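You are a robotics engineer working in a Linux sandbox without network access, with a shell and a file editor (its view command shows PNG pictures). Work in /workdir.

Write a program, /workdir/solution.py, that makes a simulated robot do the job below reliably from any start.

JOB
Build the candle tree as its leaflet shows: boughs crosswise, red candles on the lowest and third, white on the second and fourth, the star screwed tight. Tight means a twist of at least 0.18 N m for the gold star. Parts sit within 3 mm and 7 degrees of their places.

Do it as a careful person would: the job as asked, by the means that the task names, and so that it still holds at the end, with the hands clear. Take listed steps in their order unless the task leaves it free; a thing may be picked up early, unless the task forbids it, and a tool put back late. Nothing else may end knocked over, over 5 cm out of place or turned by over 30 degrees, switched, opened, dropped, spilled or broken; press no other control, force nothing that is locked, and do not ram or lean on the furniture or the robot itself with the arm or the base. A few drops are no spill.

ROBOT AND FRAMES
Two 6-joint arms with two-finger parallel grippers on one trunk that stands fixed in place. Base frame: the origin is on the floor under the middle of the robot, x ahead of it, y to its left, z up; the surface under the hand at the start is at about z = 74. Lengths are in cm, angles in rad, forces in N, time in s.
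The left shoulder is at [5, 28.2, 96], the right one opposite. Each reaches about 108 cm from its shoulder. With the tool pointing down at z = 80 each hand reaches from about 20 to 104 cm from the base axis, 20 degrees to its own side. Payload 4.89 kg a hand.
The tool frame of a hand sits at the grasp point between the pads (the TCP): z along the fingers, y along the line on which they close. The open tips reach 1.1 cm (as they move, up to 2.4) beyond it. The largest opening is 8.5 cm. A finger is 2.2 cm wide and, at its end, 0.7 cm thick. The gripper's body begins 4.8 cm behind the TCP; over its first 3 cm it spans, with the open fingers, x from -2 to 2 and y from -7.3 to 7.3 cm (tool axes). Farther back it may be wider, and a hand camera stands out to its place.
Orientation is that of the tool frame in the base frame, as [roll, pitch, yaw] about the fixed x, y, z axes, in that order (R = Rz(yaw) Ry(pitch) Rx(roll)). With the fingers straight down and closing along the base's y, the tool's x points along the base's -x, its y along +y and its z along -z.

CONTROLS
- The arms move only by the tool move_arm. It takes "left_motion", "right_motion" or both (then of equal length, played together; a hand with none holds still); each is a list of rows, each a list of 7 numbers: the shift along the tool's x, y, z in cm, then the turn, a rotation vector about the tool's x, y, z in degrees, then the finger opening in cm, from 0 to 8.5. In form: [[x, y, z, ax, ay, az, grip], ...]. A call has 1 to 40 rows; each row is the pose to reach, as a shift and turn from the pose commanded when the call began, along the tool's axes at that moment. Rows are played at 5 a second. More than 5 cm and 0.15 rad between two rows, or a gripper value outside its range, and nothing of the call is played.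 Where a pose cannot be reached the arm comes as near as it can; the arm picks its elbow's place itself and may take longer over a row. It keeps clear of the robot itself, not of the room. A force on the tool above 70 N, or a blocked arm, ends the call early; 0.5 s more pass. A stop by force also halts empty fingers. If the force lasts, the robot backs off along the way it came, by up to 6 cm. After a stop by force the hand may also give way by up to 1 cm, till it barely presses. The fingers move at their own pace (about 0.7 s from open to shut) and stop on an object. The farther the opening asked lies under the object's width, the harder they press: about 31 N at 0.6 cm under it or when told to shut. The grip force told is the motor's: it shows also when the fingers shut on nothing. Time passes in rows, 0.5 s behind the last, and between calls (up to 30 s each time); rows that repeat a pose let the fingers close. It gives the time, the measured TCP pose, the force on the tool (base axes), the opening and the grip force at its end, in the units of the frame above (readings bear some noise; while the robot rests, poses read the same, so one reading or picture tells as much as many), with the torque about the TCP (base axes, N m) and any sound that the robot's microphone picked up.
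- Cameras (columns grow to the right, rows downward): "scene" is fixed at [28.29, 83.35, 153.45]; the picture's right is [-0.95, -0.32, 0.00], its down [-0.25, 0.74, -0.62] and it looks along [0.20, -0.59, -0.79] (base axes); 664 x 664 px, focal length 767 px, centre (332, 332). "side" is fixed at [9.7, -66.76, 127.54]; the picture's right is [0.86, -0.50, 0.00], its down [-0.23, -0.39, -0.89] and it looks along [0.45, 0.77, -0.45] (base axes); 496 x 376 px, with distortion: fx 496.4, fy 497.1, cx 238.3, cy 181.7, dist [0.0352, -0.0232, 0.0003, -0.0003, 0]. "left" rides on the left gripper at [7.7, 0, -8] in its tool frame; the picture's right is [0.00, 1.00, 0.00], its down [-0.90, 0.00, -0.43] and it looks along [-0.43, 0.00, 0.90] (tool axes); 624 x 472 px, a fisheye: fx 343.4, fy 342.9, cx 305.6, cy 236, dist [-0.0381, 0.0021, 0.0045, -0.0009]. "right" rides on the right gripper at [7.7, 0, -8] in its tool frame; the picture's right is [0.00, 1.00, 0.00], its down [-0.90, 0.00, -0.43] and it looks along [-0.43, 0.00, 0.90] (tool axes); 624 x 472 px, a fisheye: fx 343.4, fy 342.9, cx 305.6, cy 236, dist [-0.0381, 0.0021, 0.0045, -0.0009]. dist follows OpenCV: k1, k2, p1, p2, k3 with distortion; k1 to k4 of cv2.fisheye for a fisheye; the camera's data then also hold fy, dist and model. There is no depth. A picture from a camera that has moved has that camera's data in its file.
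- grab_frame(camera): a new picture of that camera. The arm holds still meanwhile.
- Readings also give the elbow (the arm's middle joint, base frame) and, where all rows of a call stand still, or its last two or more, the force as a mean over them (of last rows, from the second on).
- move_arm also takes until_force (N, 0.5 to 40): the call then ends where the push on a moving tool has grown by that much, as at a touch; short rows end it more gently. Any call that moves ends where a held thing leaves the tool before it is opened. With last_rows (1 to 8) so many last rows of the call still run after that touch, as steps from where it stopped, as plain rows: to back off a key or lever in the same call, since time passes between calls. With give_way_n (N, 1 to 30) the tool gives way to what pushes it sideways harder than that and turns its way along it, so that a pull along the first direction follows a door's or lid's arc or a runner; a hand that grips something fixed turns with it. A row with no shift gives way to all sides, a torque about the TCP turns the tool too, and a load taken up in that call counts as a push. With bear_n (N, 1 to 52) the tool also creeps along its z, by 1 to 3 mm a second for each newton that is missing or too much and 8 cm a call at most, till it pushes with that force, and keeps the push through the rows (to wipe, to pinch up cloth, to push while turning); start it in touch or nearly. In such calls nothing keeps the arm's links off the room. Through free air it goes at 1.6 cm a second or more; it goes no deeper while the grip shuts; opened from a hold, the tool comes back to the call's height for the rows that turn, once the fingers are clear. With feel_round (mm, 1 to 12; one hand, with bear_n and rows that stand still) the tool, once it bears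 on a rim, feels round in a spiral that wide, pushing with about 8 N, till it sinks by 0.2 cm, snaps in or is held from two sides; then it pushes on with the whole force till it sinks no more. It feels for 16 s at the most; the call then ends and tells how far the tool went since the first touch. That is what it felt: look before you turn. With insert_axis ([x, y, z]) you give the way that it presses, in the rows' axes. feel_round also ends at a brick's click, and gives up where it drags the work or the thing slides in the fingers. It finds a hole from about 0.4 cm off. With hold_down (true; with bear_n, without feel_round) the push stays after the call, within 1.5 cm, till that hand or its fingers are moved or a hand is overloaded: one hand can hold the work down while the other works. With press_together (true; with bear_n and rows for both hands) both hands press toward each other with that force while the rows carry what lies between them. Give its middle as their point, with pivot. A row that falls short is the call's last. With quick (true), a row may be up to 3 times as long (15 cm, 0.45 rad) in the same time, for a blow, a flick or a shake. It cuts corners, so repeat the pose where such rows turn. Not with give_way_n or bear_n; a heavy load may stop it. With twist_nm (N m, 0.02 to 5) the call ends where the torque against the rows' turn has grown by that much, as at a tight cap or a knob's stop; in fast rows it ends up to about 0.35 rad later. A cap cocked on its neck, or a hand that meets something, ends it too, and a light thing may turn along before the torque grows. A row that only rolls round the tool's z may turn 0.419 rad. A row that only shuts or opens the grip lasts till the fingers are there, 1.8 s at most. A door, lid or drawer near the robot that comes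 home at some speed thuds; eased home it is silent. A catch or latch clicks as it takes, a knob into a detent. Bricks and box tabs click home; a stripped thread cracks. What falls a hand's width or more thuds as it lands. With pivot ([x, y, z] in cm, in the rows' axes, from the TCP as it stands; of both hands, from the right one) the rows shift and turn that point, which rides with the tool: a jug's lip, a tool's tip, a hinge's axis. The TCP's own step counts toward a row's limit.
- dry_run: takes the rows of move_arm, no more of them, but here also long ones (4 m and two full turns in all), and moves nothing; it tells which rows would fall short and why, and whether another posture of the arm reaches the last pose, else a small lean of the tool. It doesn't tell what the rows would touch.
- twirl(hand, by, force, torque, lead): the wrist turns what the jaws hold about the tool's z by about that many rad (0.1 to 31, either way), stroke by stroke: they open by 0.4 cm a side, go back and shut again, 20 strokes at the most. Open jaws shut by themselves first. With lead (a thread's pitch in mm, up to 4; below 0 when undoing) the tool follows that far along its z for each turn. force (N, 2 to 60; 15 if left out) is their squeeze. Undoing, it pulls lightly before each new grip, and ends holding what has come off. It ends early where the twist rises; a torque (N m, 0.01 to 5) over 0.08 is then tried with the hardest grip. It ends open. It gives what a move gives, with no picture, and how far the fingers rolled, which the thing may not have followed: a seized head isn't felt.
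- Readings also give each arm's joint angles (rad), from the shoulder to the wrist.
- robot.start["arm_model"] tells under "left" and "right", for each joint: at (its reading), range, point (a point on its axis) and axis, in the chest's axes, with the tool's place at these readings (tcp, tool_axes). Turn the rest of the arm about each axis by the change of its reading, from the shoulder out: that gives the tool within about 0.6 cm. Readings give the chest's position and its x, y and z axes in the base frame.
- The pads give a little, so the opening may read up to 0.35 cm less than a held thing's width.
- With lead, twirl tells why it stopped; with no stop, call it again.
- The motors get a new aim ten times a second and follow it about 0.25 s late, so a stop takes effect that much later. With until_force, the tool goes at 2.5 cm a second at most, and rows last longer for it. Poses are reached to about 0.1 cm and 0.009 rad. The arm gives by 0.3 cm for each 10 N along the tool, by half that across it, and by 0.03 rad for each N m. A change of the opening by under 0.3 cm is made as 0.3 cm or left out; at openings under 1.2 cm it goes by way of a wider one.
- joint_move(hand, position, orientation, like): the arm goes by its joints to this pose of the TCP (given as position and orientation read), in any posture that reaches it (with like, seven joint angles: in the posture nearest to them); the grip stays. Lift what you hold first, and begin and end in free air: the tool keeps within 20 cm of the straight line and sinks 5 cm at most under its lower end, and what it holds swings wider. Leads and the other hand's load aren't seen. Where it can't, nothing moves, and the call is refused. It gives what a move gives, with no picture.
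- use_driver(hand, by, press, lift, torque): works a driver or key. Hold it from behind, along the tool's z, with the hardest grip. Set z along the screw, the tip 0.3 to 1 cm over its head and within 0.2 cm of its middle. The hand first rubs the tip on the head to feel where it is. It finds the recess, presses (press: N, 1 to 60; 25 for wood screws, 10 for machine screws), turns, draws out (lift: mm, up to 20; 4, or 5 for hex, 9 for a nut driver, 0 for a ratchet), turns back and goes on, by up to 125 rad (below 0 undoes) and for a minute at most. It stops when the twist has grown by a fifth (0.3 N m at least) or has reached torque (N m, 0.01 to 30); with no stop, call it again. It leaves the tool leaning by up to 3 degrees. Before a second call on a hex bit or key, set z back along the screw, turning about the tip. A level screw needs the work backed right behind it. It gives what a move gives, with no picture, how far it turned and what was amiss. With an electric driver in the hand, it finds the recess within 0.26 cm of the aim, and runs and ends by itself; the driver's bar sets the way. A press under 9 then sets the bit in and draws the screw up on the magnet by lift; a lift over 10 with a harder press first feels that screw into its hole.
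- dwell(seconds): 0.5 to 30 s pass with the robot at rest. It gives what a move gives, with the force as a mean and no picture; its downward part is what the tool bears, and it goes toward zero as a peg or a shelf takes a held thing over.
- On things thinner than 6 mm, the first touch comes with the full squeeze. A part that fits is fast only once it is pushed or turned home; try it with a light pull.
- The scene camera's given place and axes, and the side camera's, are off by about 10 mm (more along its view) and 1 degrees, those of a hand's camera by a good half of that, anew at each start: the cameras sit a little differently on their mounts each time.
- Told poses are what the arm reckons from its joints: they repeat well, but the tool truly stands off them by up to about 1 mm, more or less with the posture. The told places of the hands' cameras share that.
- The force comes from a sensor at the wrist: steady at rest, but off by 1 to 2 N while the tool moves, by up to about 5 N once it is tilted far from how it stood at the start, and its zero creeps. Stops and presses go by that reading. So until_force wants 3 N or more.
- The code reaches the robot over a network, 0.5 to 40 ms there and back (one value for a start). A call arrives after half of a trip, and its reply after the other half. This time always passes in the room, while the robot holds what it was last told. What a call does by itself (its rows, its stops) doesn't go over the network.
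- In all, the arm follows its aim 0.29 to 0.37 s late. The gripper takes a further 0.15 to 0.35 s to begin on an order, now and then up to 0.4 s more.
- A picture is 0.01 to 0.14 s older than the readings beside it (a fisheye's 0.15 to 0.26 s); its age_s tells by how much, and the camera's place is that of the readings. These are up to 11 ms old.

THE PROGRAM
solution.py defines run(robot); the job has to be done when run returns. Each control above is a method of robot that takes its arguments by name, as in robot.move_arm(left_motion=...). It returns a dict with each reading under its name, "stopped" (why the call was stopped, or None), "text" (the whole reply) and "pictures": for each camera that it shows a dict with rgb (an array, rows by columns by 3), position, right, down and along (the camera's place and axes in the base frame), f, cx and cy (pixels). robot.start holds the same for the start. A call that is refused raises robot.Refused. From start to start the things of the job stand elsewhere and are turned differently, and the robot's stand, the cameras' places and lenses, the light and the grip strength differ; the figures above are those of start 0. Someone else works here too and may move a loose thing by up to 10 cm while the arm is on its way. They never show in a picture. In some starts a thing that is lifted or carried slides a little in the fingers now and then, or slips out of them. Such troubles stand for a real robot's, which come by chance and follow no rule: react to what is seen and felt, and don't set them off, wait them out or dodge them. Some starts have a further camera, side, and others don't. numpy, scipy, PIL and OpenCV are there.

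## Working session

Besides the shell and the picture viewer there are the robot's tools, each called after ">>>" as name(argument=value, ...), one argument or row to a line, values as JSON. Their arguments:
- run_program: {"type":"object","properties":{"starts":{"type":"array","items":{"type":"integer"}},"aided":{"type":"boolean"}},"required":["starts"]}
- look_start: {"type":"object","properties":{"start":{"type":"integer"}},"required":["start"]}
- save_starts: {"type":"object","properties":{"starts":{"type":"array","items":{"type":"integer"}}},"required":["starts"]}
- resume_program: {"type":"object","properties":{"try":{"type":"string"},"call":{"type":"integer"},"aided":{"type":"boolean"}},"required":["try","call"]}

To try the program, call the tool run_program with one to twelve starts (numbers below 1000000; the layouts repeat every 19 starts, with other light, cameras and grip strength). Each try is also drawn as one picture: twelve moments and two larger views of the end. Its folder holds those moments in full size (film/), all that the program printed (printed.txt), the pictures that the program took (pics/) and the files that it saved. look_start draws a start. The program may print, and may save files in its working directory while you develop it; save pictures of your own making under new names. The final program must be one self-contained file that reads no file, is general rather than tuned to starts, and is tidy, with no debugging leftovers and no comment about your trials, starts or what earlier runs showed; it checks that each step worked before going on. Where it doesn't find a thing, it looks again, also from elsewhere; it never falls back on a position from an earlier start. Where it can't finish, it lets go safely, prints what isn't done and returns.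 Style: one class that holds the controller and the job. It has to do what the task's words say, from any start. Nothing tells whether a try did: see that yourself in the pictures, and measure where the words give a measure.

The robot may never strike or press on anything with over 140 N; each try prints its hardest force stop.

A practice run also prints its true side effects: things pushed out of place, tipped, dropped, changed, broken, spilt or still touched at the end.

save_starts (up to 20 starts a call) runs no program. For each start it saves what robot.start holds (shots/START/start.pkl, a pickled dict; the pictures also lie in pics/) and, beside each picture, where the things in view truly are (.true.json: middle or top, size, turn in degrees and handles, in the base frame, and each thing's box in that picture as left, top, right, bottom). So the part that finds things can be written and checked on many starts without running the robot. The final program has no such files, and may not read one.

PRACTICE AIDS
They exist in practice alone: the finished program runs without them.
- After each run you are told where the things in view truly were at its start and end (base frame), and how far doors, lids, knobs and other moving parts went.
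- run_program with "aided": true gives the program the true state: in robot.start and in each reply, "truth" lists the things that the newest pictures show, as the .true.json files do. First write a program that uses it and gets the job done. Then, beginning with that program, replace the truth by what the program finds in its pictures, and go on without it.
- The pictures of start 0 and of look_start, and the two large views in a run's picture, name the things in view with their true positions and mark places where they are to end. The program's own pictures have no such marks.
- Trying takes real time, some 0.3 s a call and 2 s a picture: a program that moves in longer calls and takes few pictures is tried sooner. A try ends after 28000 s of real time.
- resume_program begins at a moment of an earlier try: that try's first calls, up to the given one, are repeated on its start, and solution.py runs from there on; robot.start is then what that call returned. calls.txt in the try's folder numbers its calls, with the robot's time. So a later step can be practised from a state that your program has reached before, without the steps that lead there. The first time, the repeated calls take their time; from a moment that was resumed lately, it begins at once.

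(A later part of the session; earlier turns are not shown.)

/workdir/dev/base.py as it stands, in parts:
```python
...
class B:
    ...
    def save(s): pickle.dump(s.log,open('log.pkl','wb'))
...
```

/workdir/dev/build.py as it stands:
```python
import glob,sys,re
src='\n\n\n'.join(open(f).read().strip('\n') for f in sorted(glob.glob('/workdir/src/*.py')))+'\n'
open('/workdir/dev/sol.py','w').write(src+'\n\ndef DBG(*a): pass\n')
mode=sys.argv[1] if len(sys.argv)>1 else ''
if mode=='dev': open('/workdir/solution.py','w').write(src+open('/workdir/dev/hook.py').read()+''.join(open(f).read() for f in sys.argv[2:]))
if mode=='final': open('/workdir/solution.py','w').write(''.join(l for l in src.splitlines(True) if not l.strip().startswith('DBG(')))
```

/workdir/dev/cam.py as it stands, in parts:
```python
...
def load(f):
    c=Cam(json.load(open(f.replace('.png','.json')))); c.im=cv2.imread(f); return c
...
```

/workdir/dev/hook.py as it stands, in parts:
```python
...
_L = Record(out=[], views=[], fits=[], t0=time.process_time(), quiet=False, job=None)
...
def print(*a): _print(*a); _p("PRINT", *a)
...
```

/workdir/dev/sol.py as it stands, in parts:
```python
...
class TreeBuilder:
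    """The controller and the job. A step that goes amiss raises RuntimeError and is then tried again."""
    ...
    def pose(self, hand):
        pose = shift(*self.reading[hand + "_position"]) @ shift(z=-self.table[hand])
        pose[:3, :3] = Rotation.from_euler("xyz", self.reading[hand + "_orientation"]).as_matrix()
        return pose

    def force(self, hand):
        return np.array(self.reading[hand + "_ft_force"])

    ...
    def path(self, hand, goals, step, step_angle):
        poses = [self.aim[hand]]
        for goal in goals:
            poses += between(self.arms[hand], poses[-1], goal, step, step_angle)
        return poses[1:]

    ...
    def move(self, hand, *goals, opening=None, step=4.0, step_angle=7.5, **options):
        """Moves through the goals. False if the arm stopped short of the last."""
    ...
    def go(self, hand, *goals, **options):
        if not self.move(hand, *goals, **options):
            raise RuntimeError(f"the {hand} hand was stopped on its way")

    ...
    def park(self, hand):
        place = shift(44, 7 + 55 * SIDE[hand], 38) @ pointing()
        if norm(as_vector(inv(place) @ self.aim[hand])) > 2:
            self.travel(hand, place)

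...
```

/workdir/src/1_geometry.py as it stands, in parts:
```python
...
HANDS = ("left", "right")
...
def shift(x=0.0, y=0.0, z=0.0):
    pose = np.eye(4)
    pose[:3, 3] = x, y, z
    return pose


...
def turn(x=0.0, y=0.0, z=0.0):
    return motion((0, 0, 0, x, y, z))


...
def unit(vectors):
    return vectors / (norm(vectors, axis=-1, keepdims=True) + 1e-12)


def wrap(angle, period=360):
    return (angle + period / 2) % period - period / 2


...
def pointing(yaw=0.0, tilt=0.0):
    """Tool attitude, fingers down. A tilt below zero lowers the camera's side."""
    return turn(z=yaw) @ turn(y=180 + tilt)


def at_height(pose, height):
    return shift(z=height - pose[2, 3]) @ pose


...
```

```bash
cd /workdir && ls runs/009_start0; grep -v '^ ' runs/009_start0/log.txt | cut -c1-200 | head -220
```

```text
calls.txt
dbg.pkl
film
film.png
log.txt
map23.png
map33.png
pics
printed.txt
solution.py
cal left [ 0.48  0.28  0.44  0.03 -0.18 -0.12] 0.05
cal right [ 0.46  0.03  0.17  0.55 -0.15 -0.5 ] -0.04
stock [] cpu 41
stock [] cpu 53
PRINT Trying again: the stand is not where it was.
post [46.14 16.51] 12.70 (array([0.04, 0.01, 0.05]), 1.7)
unreachable left [array([59.26, 44.77,  2.9 ]), array([41.84, 15.54,  6.1 ])]
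unreachable left [array([59.26, 44.77,  2.9 ]), array([41.84, 15.54,  6.1 ])]
unreachable left [array([61.05, 44.87,  2.9 ]), array([40.09, 15.15,  6.1 ])]
unreachable left [array([61.05, 44.87,  2.9 ]), array([40.09, 15.15,  6.1 ])]
plan 26 cm bough 4 None
aside 26 cm bough [53. 43.  0.] 0
closed 26 cm bough (array([-0.02,  0.05,  0.  ]), 3.0, 0) [0.2 0.4 0.6] 31.10
unreachable left [array([59.19, 43.4 ,  2.88]), array([40.09, 15.15,  6.1 ])]
unreachable left [array([59.19, 43.4 ,  2.88]), array([40.09, 15.15,  6.1 ])]
plan 26 cm bough 2 None
aside 26 cm bough [53. 43.  0.] 0
closed 26 cm bough (array([0.01, 0.02, 0.  ]), 3.0, 0) [-0.1  0.3  0.4] 30.90
plan 26 cm bough 2 ('left', 3.42, [array([  59.27,   43.33,    2.93,  -15.41,   -0.56, -176.22]), array([40.09, 15.15,  6.1 ,  1.11, -9.96, 12.67])])
closed 26 cm bough (array([ 0.01, -0.02,  0.  ]), 3.0, 0) [0.7 0.2 0.2] 31.00
held [-0.02  0.04  0.05  0.01  0.14  0.07] 1.00 true (array([ 0.02, -0.01,  0.07]), -167.0, 0)
thread 19.15 [ 0.6  0.2 -0.1] [-0.06, 0.06, 0.0] [0. 0.]
thread 14.10 [2.8 1.3 1.4] [0.0, -0.01, 0.04] [0. 0.]
thread 7.99 [ 0.2  0.2 -0.2] [-0.1, 0.12, -0.01] [0.07 0.03]
thread 3.91 [ 0.1 -0.3 -0.1] [-0.02, 0.11, 0.01] [0.07 0.03]
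seated True 0.04 [ 0.7 -0.3  1.4]
ADDED 26 cm bough (array([-0.01, -0.03,  0.  ]), -167.0, 0) stand (array([-0.01, -0.03,  0.05]), 101.0, 0) t 279 cpu 57
plan bead 50 ('left', -1.17, [array([ 56.28,  24.33,   2.83, -29.44, -29.92, -85.5 ]), array([ 46.14,  17.63,   7.23, -30.5 , -29.3 , -88.58])])
closed bead (array([ 0.06,  0.03, -0.05]), 64.0, 0) [ 1.5  0.3 -0.7] 30.40
held [ 0.01  0.01  0.04  0.   -0.07  0.  ] 0.92 true (array([-0.03,  0.02,  0.09]), 61.0, 0)
thread 19.10 [0.4 0.1 0.1] [-0.11, 0.19, -0.08] [0. 0.]
thread 13.97 [-0.2 -0.3  0.1] [-0.11, 0.16, -0.06] [0. 0.]
thread 8.01 [-0.1 -0.1  0.1] [-0.12, 0.15, -0.06] [0. 0.]
thread 5.06 [0.3 0.  0. ] [-0.11, 0.18, -0.09] [0. 0.]
seated True 0.06 [0.3 0.2 0.6]
ADDED bead (array([-0.01,  0.06,  0.05]), 62.0, 0) stand (array([0.09, 0.06, 0.05]), 101.0, 0) t 323 cpu 58
plan red candle 144 ('right', 0.3, [array([ 64.05, -15.38,   6.  ,  -0.  ,  -0.  ,  44.87]), array([ 35.06,  14.05,   8.9 ,  -0.  ,   0.  , -77.3 ])])
closed red candle (array([-0.01,  0.01, -0.05]), 87.0, 1) [-0.9 -0.2  0.1] 31.00
bough [ 0.09 -0.02  0.02  0.14  0.11  0.13] 0.99 1.00
held [-0.01  0.06  0.05  0.03  0.21  0.  ] 0.92 true (array([ 0.02, -0.06, -0.07]), -35.0, 0)
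bough [-0.    0.01 -0.01  0.41  0.02  0.01] 0.97 1.00
planted [ 0.8 -0.5  0.6] [ 0.03  0.03  0.14 -0.04  0.17 -0.17] [0, 0, 0, 0]
bough [ 0.01 -0.03  0.01 -0.07 -0.12  0.02] 0.91 1.00
cup moved [ 0.03  0.01 -0.02  0.12 -0.07  0.02]
bough [-0.01  0.04 -0.   -0.06 -0.01 -0.  ] 0.93 0.96
sits red candle [ 0.   -0.    0.04 -0.41  0.19  0.08] 0.93
ADDED red candle (array([ 0.09, -0.  , -0.04]), -33.0, 0) stand (array([ 0.01, -0.07,  0.05]), 101.0, 0) t 364 cpu 60
plan red candle 108 ('right', 0.39, [array([ 69.05,  -6.63,   6.  ,  -0.  ,  -0.  , -45.25]), array([ 57.32,  18.95,   8.91,   0.29,   0.36, -77.14])])
closed red candle (array([-0.  , -0.03, -0.05]), 87.0, 1) [-0.6  0.  -0.5] 31.20
bough [-0.12 -0.03 -0.    0.04 -0.19 -0.01] 0.98 1.00
held [-0.02  0.05  0.05  0.03  0.35  0.  ] 0.95 true (array([ 0.1 , -0.08, -0.01]), 55.0, 1)
bough [-0.01  0.    0.03  0.21  0.16  0.  ] 0.95 1.00
planted [-0.1  1.1  0. ] [-0.01 -0.02  0.17  0.08  0.14  0.06] [0, 0, 0, 0]
bough [-0.01 -0.01 -0.01 -0.05  0.14  0.04] 0.91 1.00
cup moved [-0.   -0.   -0.03 -0.14 -0.05  0.04]
bough [ 0.   -0.02  0.   -0.1   0.17 -0.07] 0.95 1.00
sits red candle [-0.   -0.    0.01  0.18  0.02  0.01] 0.95
ADDED red candle (array([ 0.15, -0.07, -0.06]), 58.0, 0) stand (array([ 0.14, -0.01,  0.05]), 101.0, 0) t 399 cpu 62
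plan 22 cm bough 8 ('left', 1.46, [array([ 55.07,  56.51,   2.9 ,  32.18,  -0.97, 173.64]), array([ 45.27,  20.78,   9.8 , -14.16, -17.7 , -76.38])])
closed 22 cm bough (array([-0.05, -0.09,  0.  ]), -3.0, 0) [0.6 0.4 2.9] 31.40
held [-0.02  0.06  0.03 -0.01 -0.07  0.02] 0.96 true (array([ 0.02, -0.01,  0.05]), 103.0, 0)
thread 19.11 [ 0.3 -0.1  0.3] [-0.05, 0.2, -0.04] [0. 0.]
thread 13.97 [0.7 0.2 0.2] [-0.07, 0.15, -0.02] [0. 0.]
thread 7.61 [0.4 0.  0.4] [-0.06, 0.14, -0.02] [0. 0.]
seated True 0.01 [ 0.3 -0.2  1.1]
ADDED 22 cm bough (array([0.02, 0.02, 0.  ]), 103.0, 0) stand (array([0.02, 0.02, 0.05]), 101.0, 0) t 456 cpu 63
plan bead 44 ('right', 1.83, [array([ 38.99, -17.77,   2.83,  39.41, -22.94, 114.44]), array([ 45.58,  17.54,  10.93, -20.63, -34.13, -59.91])])
closed bead (array([-0.01,  0.05, -0.05]), 74.0, 1) [-2.8  0.3 -1.3] 31.30
held [ 0.    0.04  0.06 -0.    0.19  0.  ] 0.91 true (array([ 0.03,  0.03, -0.03]), -31.0, 1)
thread 19.74 [ 3.7  0.3 -1.6] [-0.14, -0.18, -0.11] [0. 0.]
thread 19.25 [ 4.1 -1.9  1.5] [-0.18, -0.24, -0.13] [0.08 0.01]
thread 14.02 [ 0.3 -1.2 -0.1] [-0.11, -0.18, -0.06] [ 0.15 -0.03]
thread 8.85 [ 0.5 -1.7 -0.4] [-0.03, -0.17, 0.0] [ 0.17 -0.1 ]
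seated True 0.02 [ 0.9 -0.7  0.6]
ADDED bead (array([-0.08,  0.11,  0.05]), -31.0, 0) stand (array([-0.08,  0.01,  0.05]), 101.0, 0) t 513 cpu 65
plan white candle 144 ('right', 0.58, [array([ 68.55, -15.62,   6.  ,  -0.  ,   0.  ,  44.89]), array([ 43.95,  25.68,  12.6 ,   0.  ,   0.  , -32.3 ])])
closed white candle (array([ 0.01, -0.02, -0.05]), 87.0, 1) [-0.4 -0.8 -0.6] 30.90
bough [ 0.    0.02 -0.01 -0.13 -0.11 -0.31] 0.96 0.98
held [-0.02  0.03  0.01  0.05  0.23  0.  ] 0.95 true (array([ 0.13, -0.03, -0.01]), 10.0, 1)
bough [ 0.02 -0.   -0.01 -0.11  0.04  0.02] 0.93 0.99
planted [-0.4  0.3 -0.2] [ 0.01 -0.01  0.13 -0.06 -0.18 -0.22] [0, 0, 0, 0]
bough [-0.    0.01 -0.    0.02 -0.14  0.13] 0.86 1.00
cup moved [-0.01 -0.01 -0.03 -0.09 -0.11  0.13]
bough [ 0.    0.02  0.   -0.01  0.17  0.06] 0.91 1.00
sits white candle [ 0.    0.02  0.09 -0.11  0.23 -0.06] 1.00
ADDED white candle (array([ 0.14, -0.06, -0.07]), 11.0, 0) stand (array([ 0.03, -0.02,  0.05]), 101.0, 0) t 549 cpu 66
plan white candle 108 ('right', 0.41, [array([ 68.81, -11.11,   6.  ,  -0.  ,   0.  ,   0.24]), array([48.25,  7.3 , 12.59, -0.06,  0.23, 12.6 ])])
closed white candle (array([ 0.1 , -0.04, -0.05]), 86.0, 1) [-0.9 -0.2 -0.3] 30.80
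bough [-0.08 -0.06  0.03  0.12 -0.03  0.06] 0.98 1.00
held [-0.01  0.04  0.05  0.01  0.13 -0.  ] 0.96 true (array([ 0.08,  0.03, -0.06]), 99.0, 1)
bough [ 0.   -0.   -0.01  0.04  0.06  0.03] 0.98 1.00
planted [ 0.8 -0.4 -0.5] [ 0.    0.01  0.12 -0.07  0.28  0.  ] [0, 0, 0, 0]
bough [-0.    0.01  0.01 -0.08  0.09  0.01] 0.98 1.00
cup moved [ 0.01  0.   -0.    0.09  0.08  0.01]
bough [ 0.01 -0.02 -0.   -0.03  0.02 -0.04] 0.97 1.00
sits white candle [ 0.01  0.02  0.09 -0.38  0.62  0.02] 0.92
ADDED white candle (array([-0.05,  0.04, -0.04]), 97.0, 0) stand (array([ 0.02, -0.03,  0.05]), 101.0, 0) t 582 cpu 68
plan 18 cm bough 8 ('left', 1.02, [array([ 60.01,  32.51,   2.9 ,  -2.24, -29.94,  -8.35]), array([ 43.59,  15.89,  13.5 ,   3.33, -29.88,  12.41])])
closed 18 cm bough (array([-0.02,  0.03,  0.  ]), -9.0, 0) [ 1.1  0.9 -0.3] 30.30
held [-0.03  0.04 -0.02  0.01  0.02 -0.05] 0.97 true (array([-0.03,  0.1 ,  0.05]), 13.0, 0)
thread 21.44 [-0.4  0.1  0.1] [-0.13, 0.08, -0.06] [0. 0.]
thread 21.17 [-0.1 -0.7 -0.7] [-0.12, 0.11, -0.06] [0. 0.]
thread 21.37 [-0.1 -0.1 -0.3] [-0.1, 0.1, -0.03] [0. 0.]
thread 21.15 [-1.1  0.  -0.6] [-0.12, 0.16, -0.04] [0. 0.]
thread 21.35 [-0.6 -0.6 -0.1] [-0.09, 0.11, -0.03] [0. 0.]
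thread 21.44 [-0.2  0.  -0.4] [-0.12, 0.09, -0.05] [0. 0.]
thread 21.33 [-0.9 -0.5  0.2] [-0.09, 0.1, -0.02] [0. 0.]
PRINT Trying again: the 18 cm bough does not go down the post.
post [46.16 16.51] 4.78 (array([0.06, 0.01, 0.05]), -6.2)
held [ 0.   -0.03  0.03 -0.01 -0.03 -0.05] 0.96 true (array([0.02, 0.05, 0.06]), 5.0, 0)
thread 21.23 [-0.2  0.   0.1] [-0.09, 0.14, -0.02] [0. 0.]
thread 21.24 [ 0.2 -0.5  0.6] [-0.1, 0.15, -0.03] [0. 0.]
thread 21.20 [-0.1 -0.1 -0.1] [-0.1, 0.11, -0.05] [0. 0.]
thread 21.31 [-0.5 -0.1  0.1] [-0.13, 0.16, -0.06] [0. 0.]
thread 19.22 [-0.4 -0.3  0.1] [-0.07, 0.09, -0.02] [0. 0.]
thread 14.09 [-0.3 -0.1  0.1] [-0.13, 0.11, -0.03] [0. 0.]
thread 11.33 [-0.2 -0.1  0. ] [-0.1, 0.11, -0.04] [0. 0.]
seated True 0.04 [ 0.1 -0.2  1.4]
ADDED 18 cm bough (array([-0.  , -0.02,  0.  ]), 10.0, 0) stand (array([-0.  , -0.02,  0.05]), 101.0, 0) t 690 cpu 70
plan bead 34 ('right', 1.87, [array([ 60.02, -29.72,   2.83, -19.71, -34.47, -57.26]), array([ 45.89,  15.35,  14.63,  26.39, -31.57,  76.63])])
closed bead None [-0.4  0.2  2.1] 30.80
held [ 0.    0.02  0.04  0.01 -0.3   0.  ] 0.73 true None
thread 19.05 [0.7 0.2 0.3] [-0.04, -0.31, -0.16] [0. 0.]
thread 13.96 [0.7 0.  0.5] [-0.03, -0.34, -0.16] [0. 0.]
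thread 12.46 [-0.3  0.2  0. ] [0.01, -0.44, -0.26] [0. 0.]
seated True 0.04 [0.1 0.1 0.7]
ADDED bead None stand (array([-0.06, -0.03,  0.05]), 101.0, 0) t 737 cpu 72
plan red candle 72 ('right', 0.89, [array([69.26, -2.11,  6.  , -0.  , -0.  ,  0.16]), array([ 38.75,  15.21,  16.3 ,  -0.  ,   0.  , -35.22])])
closed red candle (array([-0.04, -0.07, -0.05]), 87.0, 1) [-1.4 -0.6 -0.8] 31.30
bough [-0.1   0.01 -0.01  0.04  0.13 -0.15] 0.99 1.00
held [0.01 0.06 0.07 0.04 0.02 0.  ] 0.92 true (array([ 0.1 , -0.06, -0.02]), 51.0, 1)
bough [-0.    0.01  0.03  0.28  0.15  0.02] 0.99 1.00
planted [-0.3 -0.3 -0.7] [ 0.    0.02  0.18  0.04  0.21 -0.26] [0, 0, 0, 0]
bough [ 0.02  0.   -0.    0.1  -0.33  0.06] 1.00 1.00
cup moved [ 0.02  0.01 -0.05  0.31 -0.16  0.06]
bough [-0.02 -0.   -0.02  0.11  0.02 -0.06] 1.00 1.00
sits red candle [-0.    0.01 -0.04 -0.56 -0.15  0.04] 0.97
ADDED red candle (array([ 0.09, -0.07, -0.05]), 49.0, 0) stand (array([ 0.19, -0.01,  0.05]), 101.0, 0) t 772 cpu 73
plan red candle 36 ('right', 0.99, [array([64.81, -1.9 ,  6.  , -0.  ,  0.  , 44.41]), array([ 53.48,  17.69,  16.3 ,   0.49,   0.23, -35.35])])
closed red candle (array([ 0.05,  0.02, -0.05]), 87.0, 1) [-1.2  0.  -0.8] 30.20
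bough [ 0.12 -0.01  0.02  0.02 -0.   -0.16] 0.81 1.00
held [-0.01  0.07  0.04  0.04  0.23  0.  ] 0.94 true (array([ 0.11, -0.04, -0.04]), 6.0, 0)
bough [ 0.02 -0.01 -0.03  0.24 -0.    0.15] 0.90 1.00
planted [ 0.  -0.6  0.1] [ 0.02 -0.01  0.15 -0.16 -0.03 -0.25] [0, 0, 0, 0]
bough [ 0.    0.    0.   -0.11  0.16 -0.03] 0.98 1.00
cup moved [ 0.    0.   -0.02 -0.2   0.04 -0.03]
bough [ 0.01 -0.02 -0.01 -0.07 -0.12  0.06] 0.99 1.00
sits red candle [-0.   -0.02  0.04 -0.31  0.1   0.08] 0.99
ADDED red candle (array([ 0.11,  0.  , -0.07]), 8.0, 0) stand (array([0.07, 0.  , 0.05]), 101.0, 0) t 806 cpu 74
unreachable left [array([68.7 , 50.55,  2.9 ]), array([45.8 , 20.89, 17.2 ])]
unreachable left [array([66.9 , 50.54,  2.9 ]), array([45.95, 19.09, 17.2 ])]
unreachable left [array([68.7 , 50.55,  2.9 ]), array([45.8 , 20.89, 17.2 ])]
unreachable left [array([65.8 , 50.54,  2.9 ]), array([46.04, 18.  , 17.2 ])]
unreachable left [array([66.9 , 50.54,  2.9 ]), array([45.95, 19.09, 17.2 ])]
unreachable left [array([70.5 , 50.55,  2.9 ]), array([45.65, 22.68, 17.2 ])]
unreachable left [array([65.8 , 50.54,  2.9 ]), array([46.04, 18.  , 17.2 ])]
unreachable left [array([70.5 , 50.55,  2.9 ]), array([45.65, 22.68, 17.2 ])]
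plan 14 cm bough 8 None
aside 14 cm bough [65. 52.  0.] 0
closed 14 cm bough (array([ 0.03, -0.06,  0.  ]), 0.0, 0) [ 0.3 -0.1  0.3] 30.20
plan 14 cm bough 8 ('left', 1.2, [array([ 69.41,  52.04,   2.93,  32.62,  -0.15, 177.  ]), array([ 45.8 ,  20.89,  17.2 , -15.6 , -16.96, -84.19])])
closed 14 cm bough (array([-0.05, -0.05,  0.  ]), 0.0, 0) [-0.6 -0.1  1.1] 30.30
held [ 0.    0.06  0.09  0.02 -0.06  0.22] 0.96 true (array([-0.01,  0.07,  0.05]), 95.0, 0)
thread 21.19 [-0.4  0.   0.4] [-0.09, 0.12, -0.04] [0. 0.]
thread 20.93 [-0.2 -0.3  0.2] [-0.05, 0.15, -0.03] [0. 0.]
thread 20.50 [-0.3 -0.2  0.5] [-0.1, 0.14, 0.02] [0. 0.]
thread 20.95 [-1.1 -0.5 -0.4] [-0.06, 0.15, 0.1] [0. 0.]
thread 19.15 [-0.4 -0.1  0.3] [-0.08, 0.12, -0.03] [-0.07 -0.03]
thread 15.09 [0.7 0.  0.6] [-0.09, 0.11, 0.0] [-0.07 -0.03]
seated True 0.03 [ 0.6 -0.1  1.3]
ADDED 14 cm bough (array([0.04, 0.11, 0.  ]), 100.0, 0) stand (array([0.04, 0.01, 0.05]), 98.0, 0) t 898 cpu 76
plan bead 22 ('right', 1.08, [array([ 51.82, -10.54,   2.83,  29.46, -29.91,  85.55]), array([ 45.94,  15.37,  18.33,  26.39, -31.57,  76.63])])
closed bead None [-4.   0.7 -1.7] 30.10
held [ 0.    0.02  0.08  0.01 -0.09  0.  ] 0.89 true None
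thread 21.29 [ 0.3 -0.2  0.3] [0.03, -0.37, -0.18] [0. 0.]
thread 21.28 [ 0.3 -0.4  0.4] [0.06, -0.36, -0.17] [0. 0.]
thread 21.30 [-0.5 -0.7  1. ] [0.01, -0.46, -0.25] [0. 0.]
thread 21.25 [-0.5 -0.7 -0.6] [-0.04, -0.44, -0.24] [0. 0.]
thread 21.32 [ 0.6 -0.8  0.4] [0.05, -0.33, -0.16] [0. 0.]
thread 21.34 [0.2 0.8 0.4] [-0.1, -0.36, -0.21] [0. 0.]
thread 19.17 [-1.1 -0.2  1.1] [-0.02, -0.47, -0.28] [0. 0.]
thread 16.99 [ 0.7 -0.9 -0.5] [0.13, -0.37, -0.16] [0. 0.]
PRINT Trying again: the bead does not go down the post.
post [46.16 16.53] 13.39 (array([0.06, 0.03, 0.05]), 5.4)
held [ 0.    0.01 -0.01 -0.    0.13  0.  ] 0.82 true None
thread 21.21 [-0.3 -0.4 -0.4] [0.01, -0.43, -0.26] [0. 0.]
thread 21.19 [ 0.  -0.3  0.3] [-0.01, -0.37, -0.24] [0. 0.]
thread 20.66 [-0.4 -0.8  0.1] [0.02, -0.42, -0.25] [0. 0.]
thread 19.88 [ 1.2 -0.8 -0.4] [-0.02, -0.3, -0.14] [0. 0.]
thread 19.12 [-0.4 -1.2  0.4] [0.09, -0.45, -0.25] [ 0.07 -0.04]
thread 16.27 [-0.4 -0.2  0. ] [0.01, -0.45, -0.26] [ 0.04 -0.12]
seated True 0.05 [ 0.1 -1.7  1. ]
ADDED bead None stand (array([-0.02,  0.05,  0.05]), 98.0, 0) t 1008 cpu 79
plan white candle 72 ('right', 0.79, [array([ 64.26, -10.83,   6.  ,  -0.  ,  -0.  , -89.73]), array([ 44.38,  21.67,  20.  ,  -0.  ,   0.  , -41.61])])
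closed white candle (array([ 0.  , -0.13, -0.05]), 87.0, 1) [-1.7  0.2 -1.2] 31.00
bough [-0.05 -0.05 -0.03  0.02 -0.22 -7.94] 1.00 1.00
held [-0.01  0.05  0.07  0.01  0.21 -0.  ] 0.96 true (array([ 0.09, -0.05,  0.01]), 127.0, 1)
bough [-0.   -0.01  0.   -0.16  0.03 -0.12] 0.99 0.99
planted [0.1 0.2 0.6] [ 0.05  0.02  0.23  0.01  0.03 -0.21] [0, 0, 0, 0]
bough [ 0.   -0.    0.   -0.02 -0.05 -0.05] 0.99 1.00
cup moved [ 0.    0.   -0.   -0.04 -0.04 -0.05]
bough [-0.01  0.    0.01  0.01 -0.12 -0.05] 0.99 1.00
sits white candle [ 0.01  0.03  0.15  0.14  0.74 -0.04] 0.98
ADDED white candle (array([ 0.05, -0.01, -0.11]), 125.0, 0) stand (array([ 0.18, -0.09,  0.05]), 98.0, 0) t 1048 cpu 81
plan white candle 36 ('right', 0.72, [array([64.48, -6.31,  6.  , -0.  ,  0.  , -0.87]), array([ 47.17,  11.18,  20.01,  -0.38,  -0.1 , -49.77])])
closed white candle (array([ 0.08,  0.01, -0.05]), 87.0, 1) [-1.3  0.  -1.5] 30.60
bough [ 0.04  0.09  0.01 -0.16  0.03  0.06] 0.99 1.00
held [-0.03  0.06  0.    0.03  0.32  0.  ] 0.91 true (array([ 0.15, -0.1 , -0.02]), 38.0, 1)
bough [-0.    0.01  0.   -0.03  0.35 -0.03] 0.99 1.00
planted [ 0.  -0.7  1.6] [ 0.03 -0.01  0.42 -0.07  0.04 -0.14] [0, 0, 0, 5]
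bough [-0.03  0.03  0.08 -0.35  4.03 -0.92] 0.95 0.97
cup moved [-0.05 -0.04 -0.3   1.71  3.67 -0.92]
bough [ 0.01 -0.02 -0.05  0.01 -3.06 -0.34] 0.99 1.00
sits white candle [-0.   -0.   -0.01  0.01 -0.4  -0.04] 0.90
ADDED white candle (array([ 0.09, -0.07, -0.12]), 37.0, 0) stand (array([ 0.07, -0.03,  0.05]), 98.0, 0) t 1081 cpu 82
plan 10 cm bough 0 None
PRINT Trying again: there is no room to take the 10 cm bough.
plan 10 cm bough 0 None
PRINT Trying again: there is no room to take the 10 cm bough.
plan 10 cm bough 0 None
```

```bash
cd /workdir && grep -n 'plan 18 cm' runs/009_start0/log.txt; awk '/plan 18 cm/,/ADDED 18/' runs/009_start0/log.txt | cut -c1-200 | sed -n 1,50p; tail -20 runs/009_start0/log.txt | cut -c1-150
```

```text
549:plan 18 cm bough 8 ('left', 1.02, [array([ 60.01,  32.51,   2.9 ,  -2.24, -29.94,  -8.35]), array([ 43.59,  15.89,  13.5 ,   3.33, -29.88,  12.41])])
plan 18 cm bough 8 ('left', 1.02, [array([ 60.01,  32.51,   2.9 ,  -2.24, -29.94,  -8.35]), array([ 43.59,  15.89,  13.5 ,   3.33, -29.88,  12.41])])
    mv l t591 [65.94 31.62 12.9 ] e [ 0.08 -0.06 -0.01 -0.17  0.03 -0.23] F [1.0, 1.1, -0.4] w 4.59 
    look 76
    fit 110 18 cm bough [76] [-0.09  0.    0.13 -0.13  0.48 -0.04] 0.94 0.85
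    fit 111 18 cm bough [76] [ 0.06 -0.    0.   -0.    0.    0.01] 0.94 0.84
    fit 112 18 cm bough [76] [-0.01  0.    0.02 -0.01  0.06 -0.01] 0.94 0.84
    mv l t593 [59.99 32.52 12.9 ] e [-0.03  0.02 -0.05  0.15 -0.08  0.19] F [1.4, 1.0, -0.5] w 4.59 
    mv l t596 [59.99 32.52  6.9 ] e [-0.01 -0.   -0.06  0.08  0.03  0.19] F [1.1, 0.8, -0.2] w 4.59 
    look 77
    fit 113 18 cm bough [76, 77] [-0.01  0.    0.04 -0.06  0.09 -0.02] 0.94 0.89
    fit 114 18 cm bough [76, 77] [ 0.03 -0.    0.   -0.    0.    0.01] 0.95 0.90
    fit 115 18 cm bough [77] [-0.02  0.    0.04 -0.08 -0.05  0.01] 0.94 0.91
    mv l t600 [60.01 32.52  2.9 ] e [ 0.06  0.01 -0.01  0.07  0.03  0.18] F [1.1, 0.9, -0.3] w 4.59 
    mv l t602 [59.99 32.53  2.89] e [ 0.06  0.   -0.02  0.05  0.03  0.13] F [1.1, 0.9, -0.3] w 3.00 
closed 18 cm bough (array([-0.02,  0.03,  0.  ]), -9.0, 0) [ 1.1  0.9 -0.3] 30.30
    mv l t604 [59.98 32.53  5.89] e [-0.    0.01 -0.03  0.04  0.02  0.1 ] F [0.8, 0.9, -1.1] w 3.00 
    mv l t609 [44.6  11.   28.48] e [-0.09 -0.03 -0.02  0.21  0.09 -0.19] F [0.9, 1.3, -0.4] w 3.00 
    look 78
    fit 116 18 cm bough [78] [-0.03  0.04 -0.02  0.01  0.02 -0.05] 0.97 0.95
held [-0.03  0.04 -0.02  0.01  0.02 -0.05] 0.97 true (array([-0.03,  0.1 ,  0.05]), 13.0, 0)
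    fit 117 stand [78] [ 0.05  0.07  0.   -0.    0.    0.  ] 0.90 0.00
    mv l t612 [43.58 15.92 26.79] e [-0.06 -0.07  0.03 -0.28  0.23 -0.29] F [0.8, 0.9, -0.4] w 3.00 
    mv l t615 [43.58 15.92 21.99] e [-1.24 -0.09 -2.   -0.28  0.23 -0.39] F [0.4, 1.0, -0.3] w 3.00 stopped in row 13 (left hand): the force
thread 21.44 [-0.4  0.1  0.1] [-0.13, 0.08, -0.06] [0. 0.]
    mv l t616 [43.58 15.92 24.83] e [ 0.    0.01 -0.03 -0.08  0.23  0.06] F [0.9, 0.9, -0.7] w 3.00 
    mv l t618 [43.58 15.92 21.99] e [-1.01  0.01 -1.83  0.08  0.34  0.11] F [0.7, 0.2, -1.1] w 3.00 stopped in row 5 (left hand): the force 
thread 21.17 [-0.1 -0.7 -0.7] [-0.12, 0.11, -0.06] [0. 0.]
    mv l t619 [43.61 15.81 24.56] e [-0.11  0.01 -0.05 -0.03 -0.06  0.24] F [0.4, 0.9, -0.6] w 3.00 
    mv l t620 [43.61 15.81 21.99] e [-1.14 -0.02 -1.96  0.03 -0.06  0.14] F [0.7, 0.8, -0.7] w 3.00 stopped in row 4 (left hand): the force 
thread 21.37 [-0.1 -0.1 -0.3] [-0.1, 0.1, -0.03] [0. 0.]
    mv l t622 [43.55 16.03 24.76] e [-0.1   0.   -0.01 -0.12  0.06 -0.02] F [0.7, 0.8, -0.7] w 3.00 
    mv l t623 [43.55 16.03 21.99] e [-1.03  0.01 -1.78 -0.12  0.06 -0.02] F [-0.3, 0.9, -1.0] w 3.00 stopped in row 5 (left hand): the force 
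thread 21.15 [-1.1  0.  -0.6] [-0.12, 0.16, -0.04] [0. 0.]
    mv l t624 [43.64 15.7  24.55] e [-0.1  -0.01 -0.12  0.02  0.    0.12] F [0.8, 1.2, -0.9] w 3.00 
    mv l t626 [43.64 15.7  21.99] e [-1.12  0.   -1.95  0.02  0.    0.12] F [0.2, 0.3, -0.5] w 3.00 stopped in row 4 (left hand): the force 
thread 21.35 [-0.6 -0.6 -0.1] [-0.09, 0.11, -0.03] [0. 0.]
    mv l t627 [43.53 16.15 24.74] e [-0.11 -0.05 -0.1  -0.03 -0.29  0.14] F [0.8, 0.7, -1.1] w 3.00 
    mv l t628 [43.53 16.15 21.99] e [-1.21 -0.05 -1.99 -0.03 -0.29  0.14] F [0.6, 0.9, -0.8] w 3.00 stopped in row 4 (left hand): the force 
thread 21.44 [-0.2  0.  -0.4] [-0.12, 0.09, -0.05] [0. 0.]
    mv l t630 [43.68 15.59 24.83] e [-0.02 -0.05 -0.05 -0.07  0.11 -0.15] F [0.3, 1.0, -0.5] w 3.00 
    mv l t631 [43.68 15.59 21.99] e [-1.1  -0.05 -1.95 -0.07  0.11 -0.15] F [-0.1, 0.4, -0.2] w 3.00 stopped in row 5 (left hand): the force 
thread 21.33 [-0.9 -0.5  0.2] [-0.09, 0.1, -0.02] [0. 0.]
    mv l t634 [43.68 15.59 28.49] e [-0.07  0.   -0.07 -0.07  0.11 -0.15] F [0.6, 0.8, -0.4] w 3.00 
PRINT Trying again: the 18 cm bough does not go down the post.
    mv l t638 [44. 62. 38.] e [-0.07  0.06 -0.04  0.09 -0.4  -0.09] F [0.1, -0.3, -0.1] w 3.00 
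    mv r t642 [55.36 16.54 28.1 ] e [ 0.15  0.09 -0.14 -0.09 -0.11 -0.21] F [-1.4, 0.1, -1.0] w 2.43 
    look 79
    mv r t645 [53.11 17.84 28.1 ] e [ 0.06  0.02 -0.11 -0.21 -0.11 -0.21] F [-1.3, -0.6, -0.8] w 2.43 
    look 80
    mv r t647 [53.11 15.24 28.1 ] e [ 0.07 -0.03  0.01 -0.21 -0.11 -0.21] F [-0.9, -0.1, -1.2] w 2.43 
PRINT Trying again: there is no room to take the 10 cm bough.
plan 10 cm bough 0 None
PRINT Trying again: there is no room to take the 10 cm bough.
plan 10 cm bough 0 None
PRINT Trying again: there is no room to take the 10 cm bough.
plan 10 cm bough 0 None
PRINT Trying again: there is no room to take the 10 cm bough.
PRINT Traceback (most recent call last):
  File "solution.py", line 1503, in run
    try: _run(robot)
         ~~~~^^^^^^^
  File "solution.py", line 1455, in run
    TreeBuilder(robot).build()
    ~~~~~~~~~~~~~~~~~~~~~~~~^^
  File "solution.py", line 1443, in build
    bough = self.add(f"{length} cm bough", self.stand, seat)
  File "solution.py", line 1437, in add
    raise RuntimeError(f"the {name} could not be put on")
RuntimeError: the 10 cm bough could not be put on
```

View /workdir/runs/009_start0/film.png

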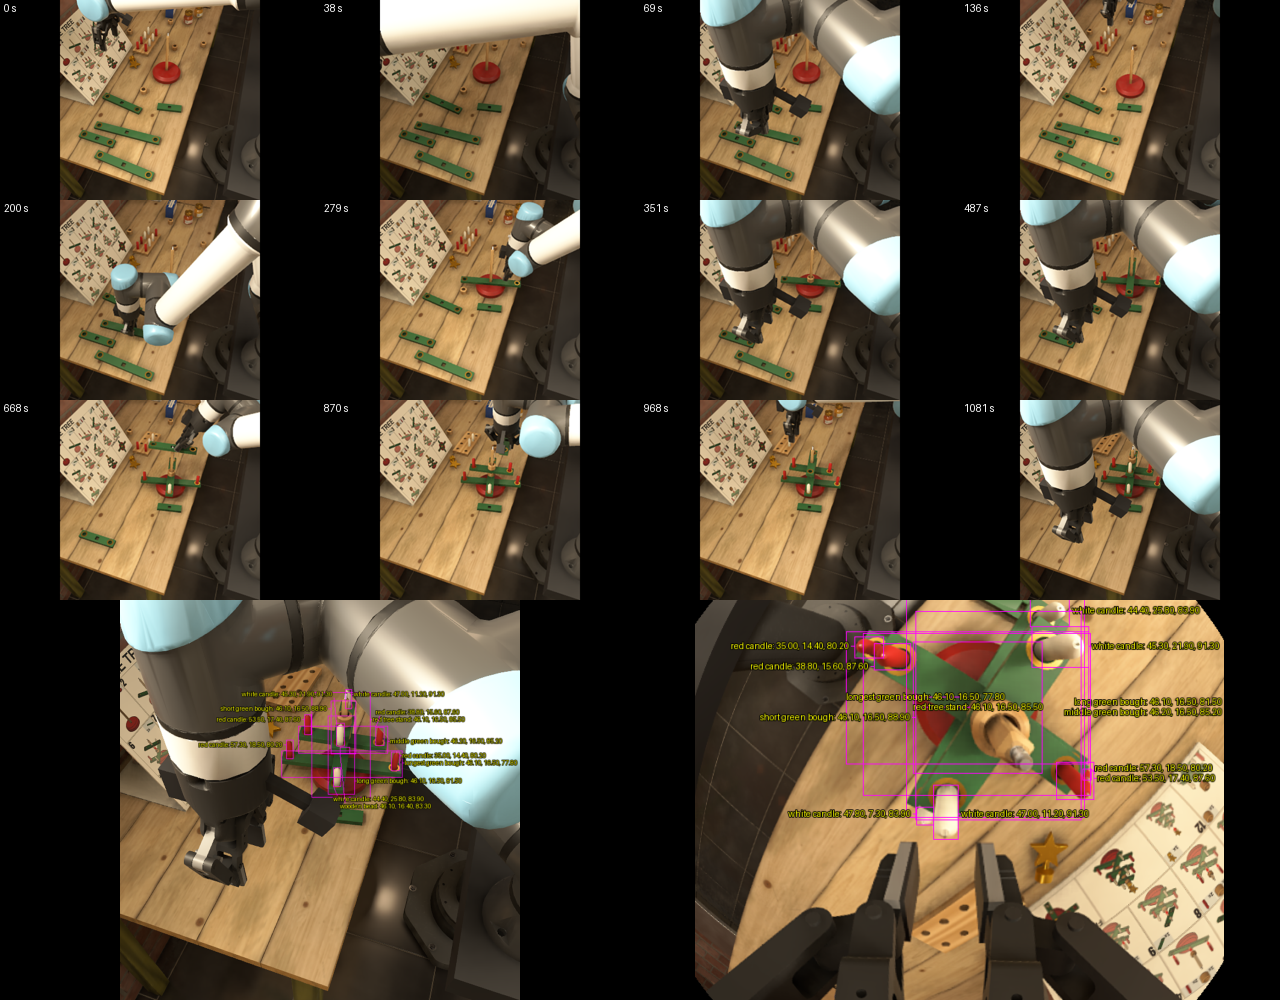

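```bash
cd /workdir && grep -n dry_run runs/009_start0/calls.txt | head -8 | cut -c1-400; ls runs; grep -n "until_force\|give_way" runs/00[3-7]_start*/solution.py | awk -F: '{print $3 $4}' | sort | uniq -c | sort -rn | head -20 | cut -c1-220
```

```text
114:114 176.1 s dry_run
115:115 176.1 s dry_run
116:116 176.2 s dry_run
117:117 176.2 s dry_run
118:118 176.3 s dry_run
134:134 203.4 s dry_run
135:135 203.4 s dry_run
136:136 203.5 s dry_run
002_start0
003_start0
004_start0
005_start0
006_start0
007_start1
007_start12
007_start13
007_start14
007_start2
007_start3
007_start5
007_start6
007_start7
007_start8
008_start11
008_start15
008_start16
008_start18
008_start4
008_start9
009_start0
      2         post[2]=z; b.go(h,post-R@G,R,until_force=6)
      1     fine(b,A,p+3*Z,R); b.pic(A,'pre'); b.go(A,p,R,until_force=5); b.go(A,g=0); b.pic(A,'heldA'); b.go(A,p+10*Z); b.pic(A,'heldA'); print(b.last[A+'_ft_force'])
      1     b.go(h,p,R,until_force=5); b.go(h,g=0); b.pic(h,'held'); show(b,'longest')
      1     b.go(h,p,R,until_force=5); b.go(h,g=0); b.pic(h,'held'); b.go(h,p+25*Z); b.pic(h,'held'); show(b,'bead')
      1     b.go(h,p,R,until_force=5); b.go(h,g=0); b.pic(h,'held')
      1     b.go(H,pb+Sw[,2]*10,Rb,3); fine(b,H,pb+Sw[
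      1         r=b.go(H,[50.28,9.1,z],ori(120,0),until_force=4)
      1         c[2]=z; r=b.go(h,c,R,until_force=4); show(b,'red candle')
```

```bash
cd /workdir && grep -rh "fall short" runs/*/printed.txt runs/*/*.txt 2>/dev/null | cut -c1-420 | sort | uniq | shuf -n 8 --random-source=/bin/ls
```

```text
(90, -30, 76.8) 0 0 {'stopped': None, 'left hand would fall short': 'row 1, 2 (row 1: joint 3 at its end (1 is at the shoulder); short by 28.1 cm and 0.0 rad; no clear posture reaches the last pose from here)', 'pictures': {}}
(30, 48, 76.8) 0 0 {'stopped': None, 'left hand would fall short': "row 2 (row 2: the arm would meet the robot's body; short by 5.8 cm and 0.0 rad; no clear posture reaches the last pose from here; it does with the tool turned by [-0.192, 0.192, 0.0] rad about the base axes)", 'pictures': {}}
(90, -30, 76.8) 0 0 {'stopped': None, 'left hand would fall short': 'row 1, 2 (row 1: joint 3 at its end (1 is at the shoulder); short by 28.3 cm and 0.0 rad; no clear posture reaches the last pose from here)', 'pictures': {}}
(90, -30, 76.8) 0 0 {'stopped': None, 'left hand would fall short': 'row 1, 2 (row 1: joint 3 at its end (1 is at the shoulder); short by 28.0 cm and 0.0 rad; no clear posture reaches the last pose from here)', 'pictures': {}}
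(42, 46, 76.8) 0 -25 {'stopped': None, 'left hand would fall short': "row 2 (row 2: the arm would meet the robot's body; short by 7.8 cm and 0.0 rad; no clear posture reaches the last pose from here; it does with the tool turned by [-0.175, 0.192, -0.087] rad about the base axes)", 'pictures': {}}
(33, 24, 76.8) 0 -36 {'stopped': None, 'left hand would fall short': "row 2 (row 2: the arm would meet the robot's body; short by 17.4 cm and 0.0 rad; another posture of the arm reaches the last pose)", 'pictures': {}}
(46, 46, 76.8) 0 -36 {'stopped': None, 'left hand would fall short': "row 2 (row 2: the arm would meet the robot's body; short by 11.1 cm and 0.0 rad; no clear posture reaches the last pose from here; it does with the tool turned by [-0.209, 0.0, -0.157] rad about the base axes)", 'pictures': {}}
(33, 24, 76.8) 0 -36 {'stopped': None, 'left hand would fall short': "row 2 (row 2: the arm would meet the robot's body; short by 17.6 cm and 0.0 rad; another posture of the arm reaches the last pose)", 'pictures': {}}
```

```bash
cd /workdir && cat > dev/x1.py <<'EOF'

def run(robot):
    J = TreeBuilder(robot); _L.job = J
    for h in HANDS: J.go(h, at_height(J.aim[h], 38), opening=4)
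    for h in HANDS: J.park(h)
    h = "left"
    def unwrapped(rows):
        out = []; last = np.zeros(3)
        for r in rows:
            v = np.array(r[3:6]); v = min((v + 360 * k * unit(v) for k in (-1, 0, 1)), key=lambda w: norm(w - last)); last = v
            out.append(r[:3] + v.tolist() + r[6:])
        return out
    for start in (0, -30):
      J.go(h, shift(44, 62, 38) @ pointing(start))
      for tools in ([shift(68.7, 50.55, 2.9) @ pointing(180, -21), shift(45.8, 20.89, 17.2) @ pointing(-85, -21)],):
        stops = [stop for tool in tools for top in [at_height(tool, 30)] for stop in (top, tool, top)]
        rows = J.rows(h, J.path(h, stops, 30, 50), 4.0)[h + "_motion"]
        print(start, robot.dry_run(left_motion=rows)["text"][:300])
        try: print(start, robot.dry_run(left_motion=unwrapped(rows))["text"][:300])
        except Exception as e: print("ref", e)
    T = robot.grab_frame(camera="scene")["truth"]
    s = [t for t in T if "stand" in t["name"]][0]; print(s)
    tool = shift(*s["centre"][:2], 21) @ pointing(wrap(s["yaw"], 90))
    J.go(h, at_height(tool, 38), at_height(tool, 27)); J.move(h, tool, until_force=5, step=0.5); J.move(h, tool, tool, opening=0)
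    print(J.force(h), J.reading[h + "_width"])
    J.move(h, shift(z=3.5) @ tool, step=0.5); print(J.force(h), J.pose(h)[:3, 3])
    J.move(h, shift(-2, -8, 3.5) @ tool @ turn(z=40), step=1); print(J.force(h), J.pose(h)[:3, 3])
    J.move(h, shift(-2, -8, 0) @ tool @ turn(z=40), step=0.3); print(J.force(h), J.pose(h)[:3, 3])
    J.move(h, J.aim[h], J.aim[h], opening=4); J.go(h, at_height(J.aim[h], 38))
EOF
python dev/build.py dev dev/x1.py; python - <<'EOF'
import json,glob
for s in (1,3,5):
    f=glob.glob(f'/workdir/shots/{s}/**/*scene*.true.json',recursive=True)
    T=json.load(open(f[0])); T=T if isinstance(T,list) else T.get('things',T)
    print(s,[(t['name'][:12],[round(x) for x in t['centre'][:2]]) for t in T if 'candle' not in t['name']])
EOF
```

```text
1 [('red tree sta', [45, 18]), ('longest gree', [47, 49]), ('wooden bead', [52, -14]), ('long green b', [44, 62]), ('wooden bead', [44, 0]), ('middle green', [61, 28]), ('wooden bead', [43, 6]), ('short green ', [50, 55])]
3 [('red tree sta', [51, 13]), ('longest gree', [55, 39]), ('wooden bead', [34, 24]), ('long green b', [48, 51]), ('wooden bead', [50, -24]), ('middle green', [49, 26]), ('wooden bead', [45, -27]), ('short green ', [52, 45])]
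5 [('red tree sta', [45, 25]), ('longest gree', [39, 50]), ('wooden bead', [33, 12]), ('long green b', [45, 62]), ('wooden bead', [30, -18]), ('middle green', [40, 44]), ('wooden bead', [49, -23]), ('short green ', [39, 55])]
```

>>> run_program(
  starts=[5],
  aided=true,
)

```text
start 5: the program ran to its end; ended at 31 s after 19 calls; force stops 1, the hardest at 76 N; side effects: none; picture: runs/010_start5/film.png
truly, at the start (base frame, cm): red tree stand middle [45.3, 25.1, 85.5], turned 123.0 degrees; longest green bough middle [38.8, 49.8, 74.6], turned 1.0 degrees; red candle middle [48.9, 2.3, 77.3], turned 92.0 degrees; red candle middle [53.6, -2.1, 77.3], turned 92.0 degrees; wooden bead middle [32.8, 12.2, 75.2], turned -166.0 degrees; long green bough middle [44.6, 61.7, 74.6], turned -5.0 degrees; white candle middle [49.2, -6.7, 77.3], turned 92.0 degrees; white candle middle [53.9, -11.0, 77.3], turned 92.0 degrees; wooden bead middle [30.3, -18.5, 75.2], turned 61.0 degrees; middle green bough middle [39.9, 43.7, 74.6], turned 9.0 degrees; red candle middle [49.4, -11.2, 77.3], turned 92.0 degrees; red candle middle [53.4, 2.4, 77.3], turned 92.0 degrees; wooden bead middle [49.4, -23.4, 75.2], turned -108.0 degrees; short green bough middle [38.8, 55.1, 74.6], turned -5.0 degrees; white candle middle [49.1, -2.2, 77.3], turned 92.0 degrees; white candle middle [53.7, -6.6, 77.3], turned 92.0 degrees
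truly, at the end (base frame, cm): red tree stand middle [46.1, 21.4, 85.5], turned 94.0 degrees; longest green bough middle [38.8, 49.8, 74.6], turned 1.0 degrees; red candle middle [48.9, 2.3, 77.3], turned 92.0 degrees; red candle middle [53.6, -2.1, 77.3], turned 92.0 degrees; wooden bead middle [32.8, 12.2, 75.2], turned -166.0 degrees; long green bough middle [44.6, 61.7, 74.6], turned -5.0 degrees; white candle middle [49.2, -6.7, 77.3], turned 92.0 degrees; white candle middle [53.9, -11.0, 77.3], turned 92.0 degrees; wooden bead middle [30.3, -18.5, 75.2], turned 61.0 degrees; middle green bough middle [39.9, 43.7, 74.6], turned 9.0 degrees; red candle middle [49.4, -11.2, 77.3], turned 92.0 degrees; red candle middle [53.4, 2.4, 77.3], turned 92.0 degrees; wooden bead middle [49.4, -23.4, 75.2], turned -108.0 degrees; short green bough middle [38.8, 55.1, 74.6], turned -5.0 degrees; white candle middle [49.1, -2.2, 77.3], turned 92.0 degrees; white candle middle [53.7, -6.6, 77.3], turned 92.0 degrees
0 every row is in reach
0 every row is in reach
-30 left hand would fall short: row 5, 6, 7, 8 (row 5: joint 6 at its end (1 is at the shoulder); short by 0.3 cm and 0.401 rad; another posture of the arm reaches the last pose)
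-30 every row is in reach
{'name': 'red tree stand', 'centre': [45.3, 25.1, 85.5], 'size': [13.0, 13.0, 23.1], 'yaw': 123.0, 'tilt': 0, 'foot_top_z': [74.0, 97.1]}
[ 0.8 -1.   0.6] 1.2
[ -0.1  -0.2 -11.1] [45.34 25.18 24.5 ]
[ 1.3  4.5 11.2] [43.45 17.14 25.38]
[ 0.6  2.7 -5. ] [44.   17.12 25.15]
```

```bash
cd /workdir && tail -7 runs/010_start5/calls.txt | cut -c1-250; python -c "
from PIL import Image
im=Image.open('runs/010_start5/film.png'); im.crop((0,400,1280,1000)).save('dev/o.png')"
```

```text
13 18.3 s move_arm
14 20.0 s move_arm
15 22.0 s move_arm
16 24.5 s move_arm
17 27.4 s move_arm
18 29.9 s move_arm
19 31.3 s move_arm
```

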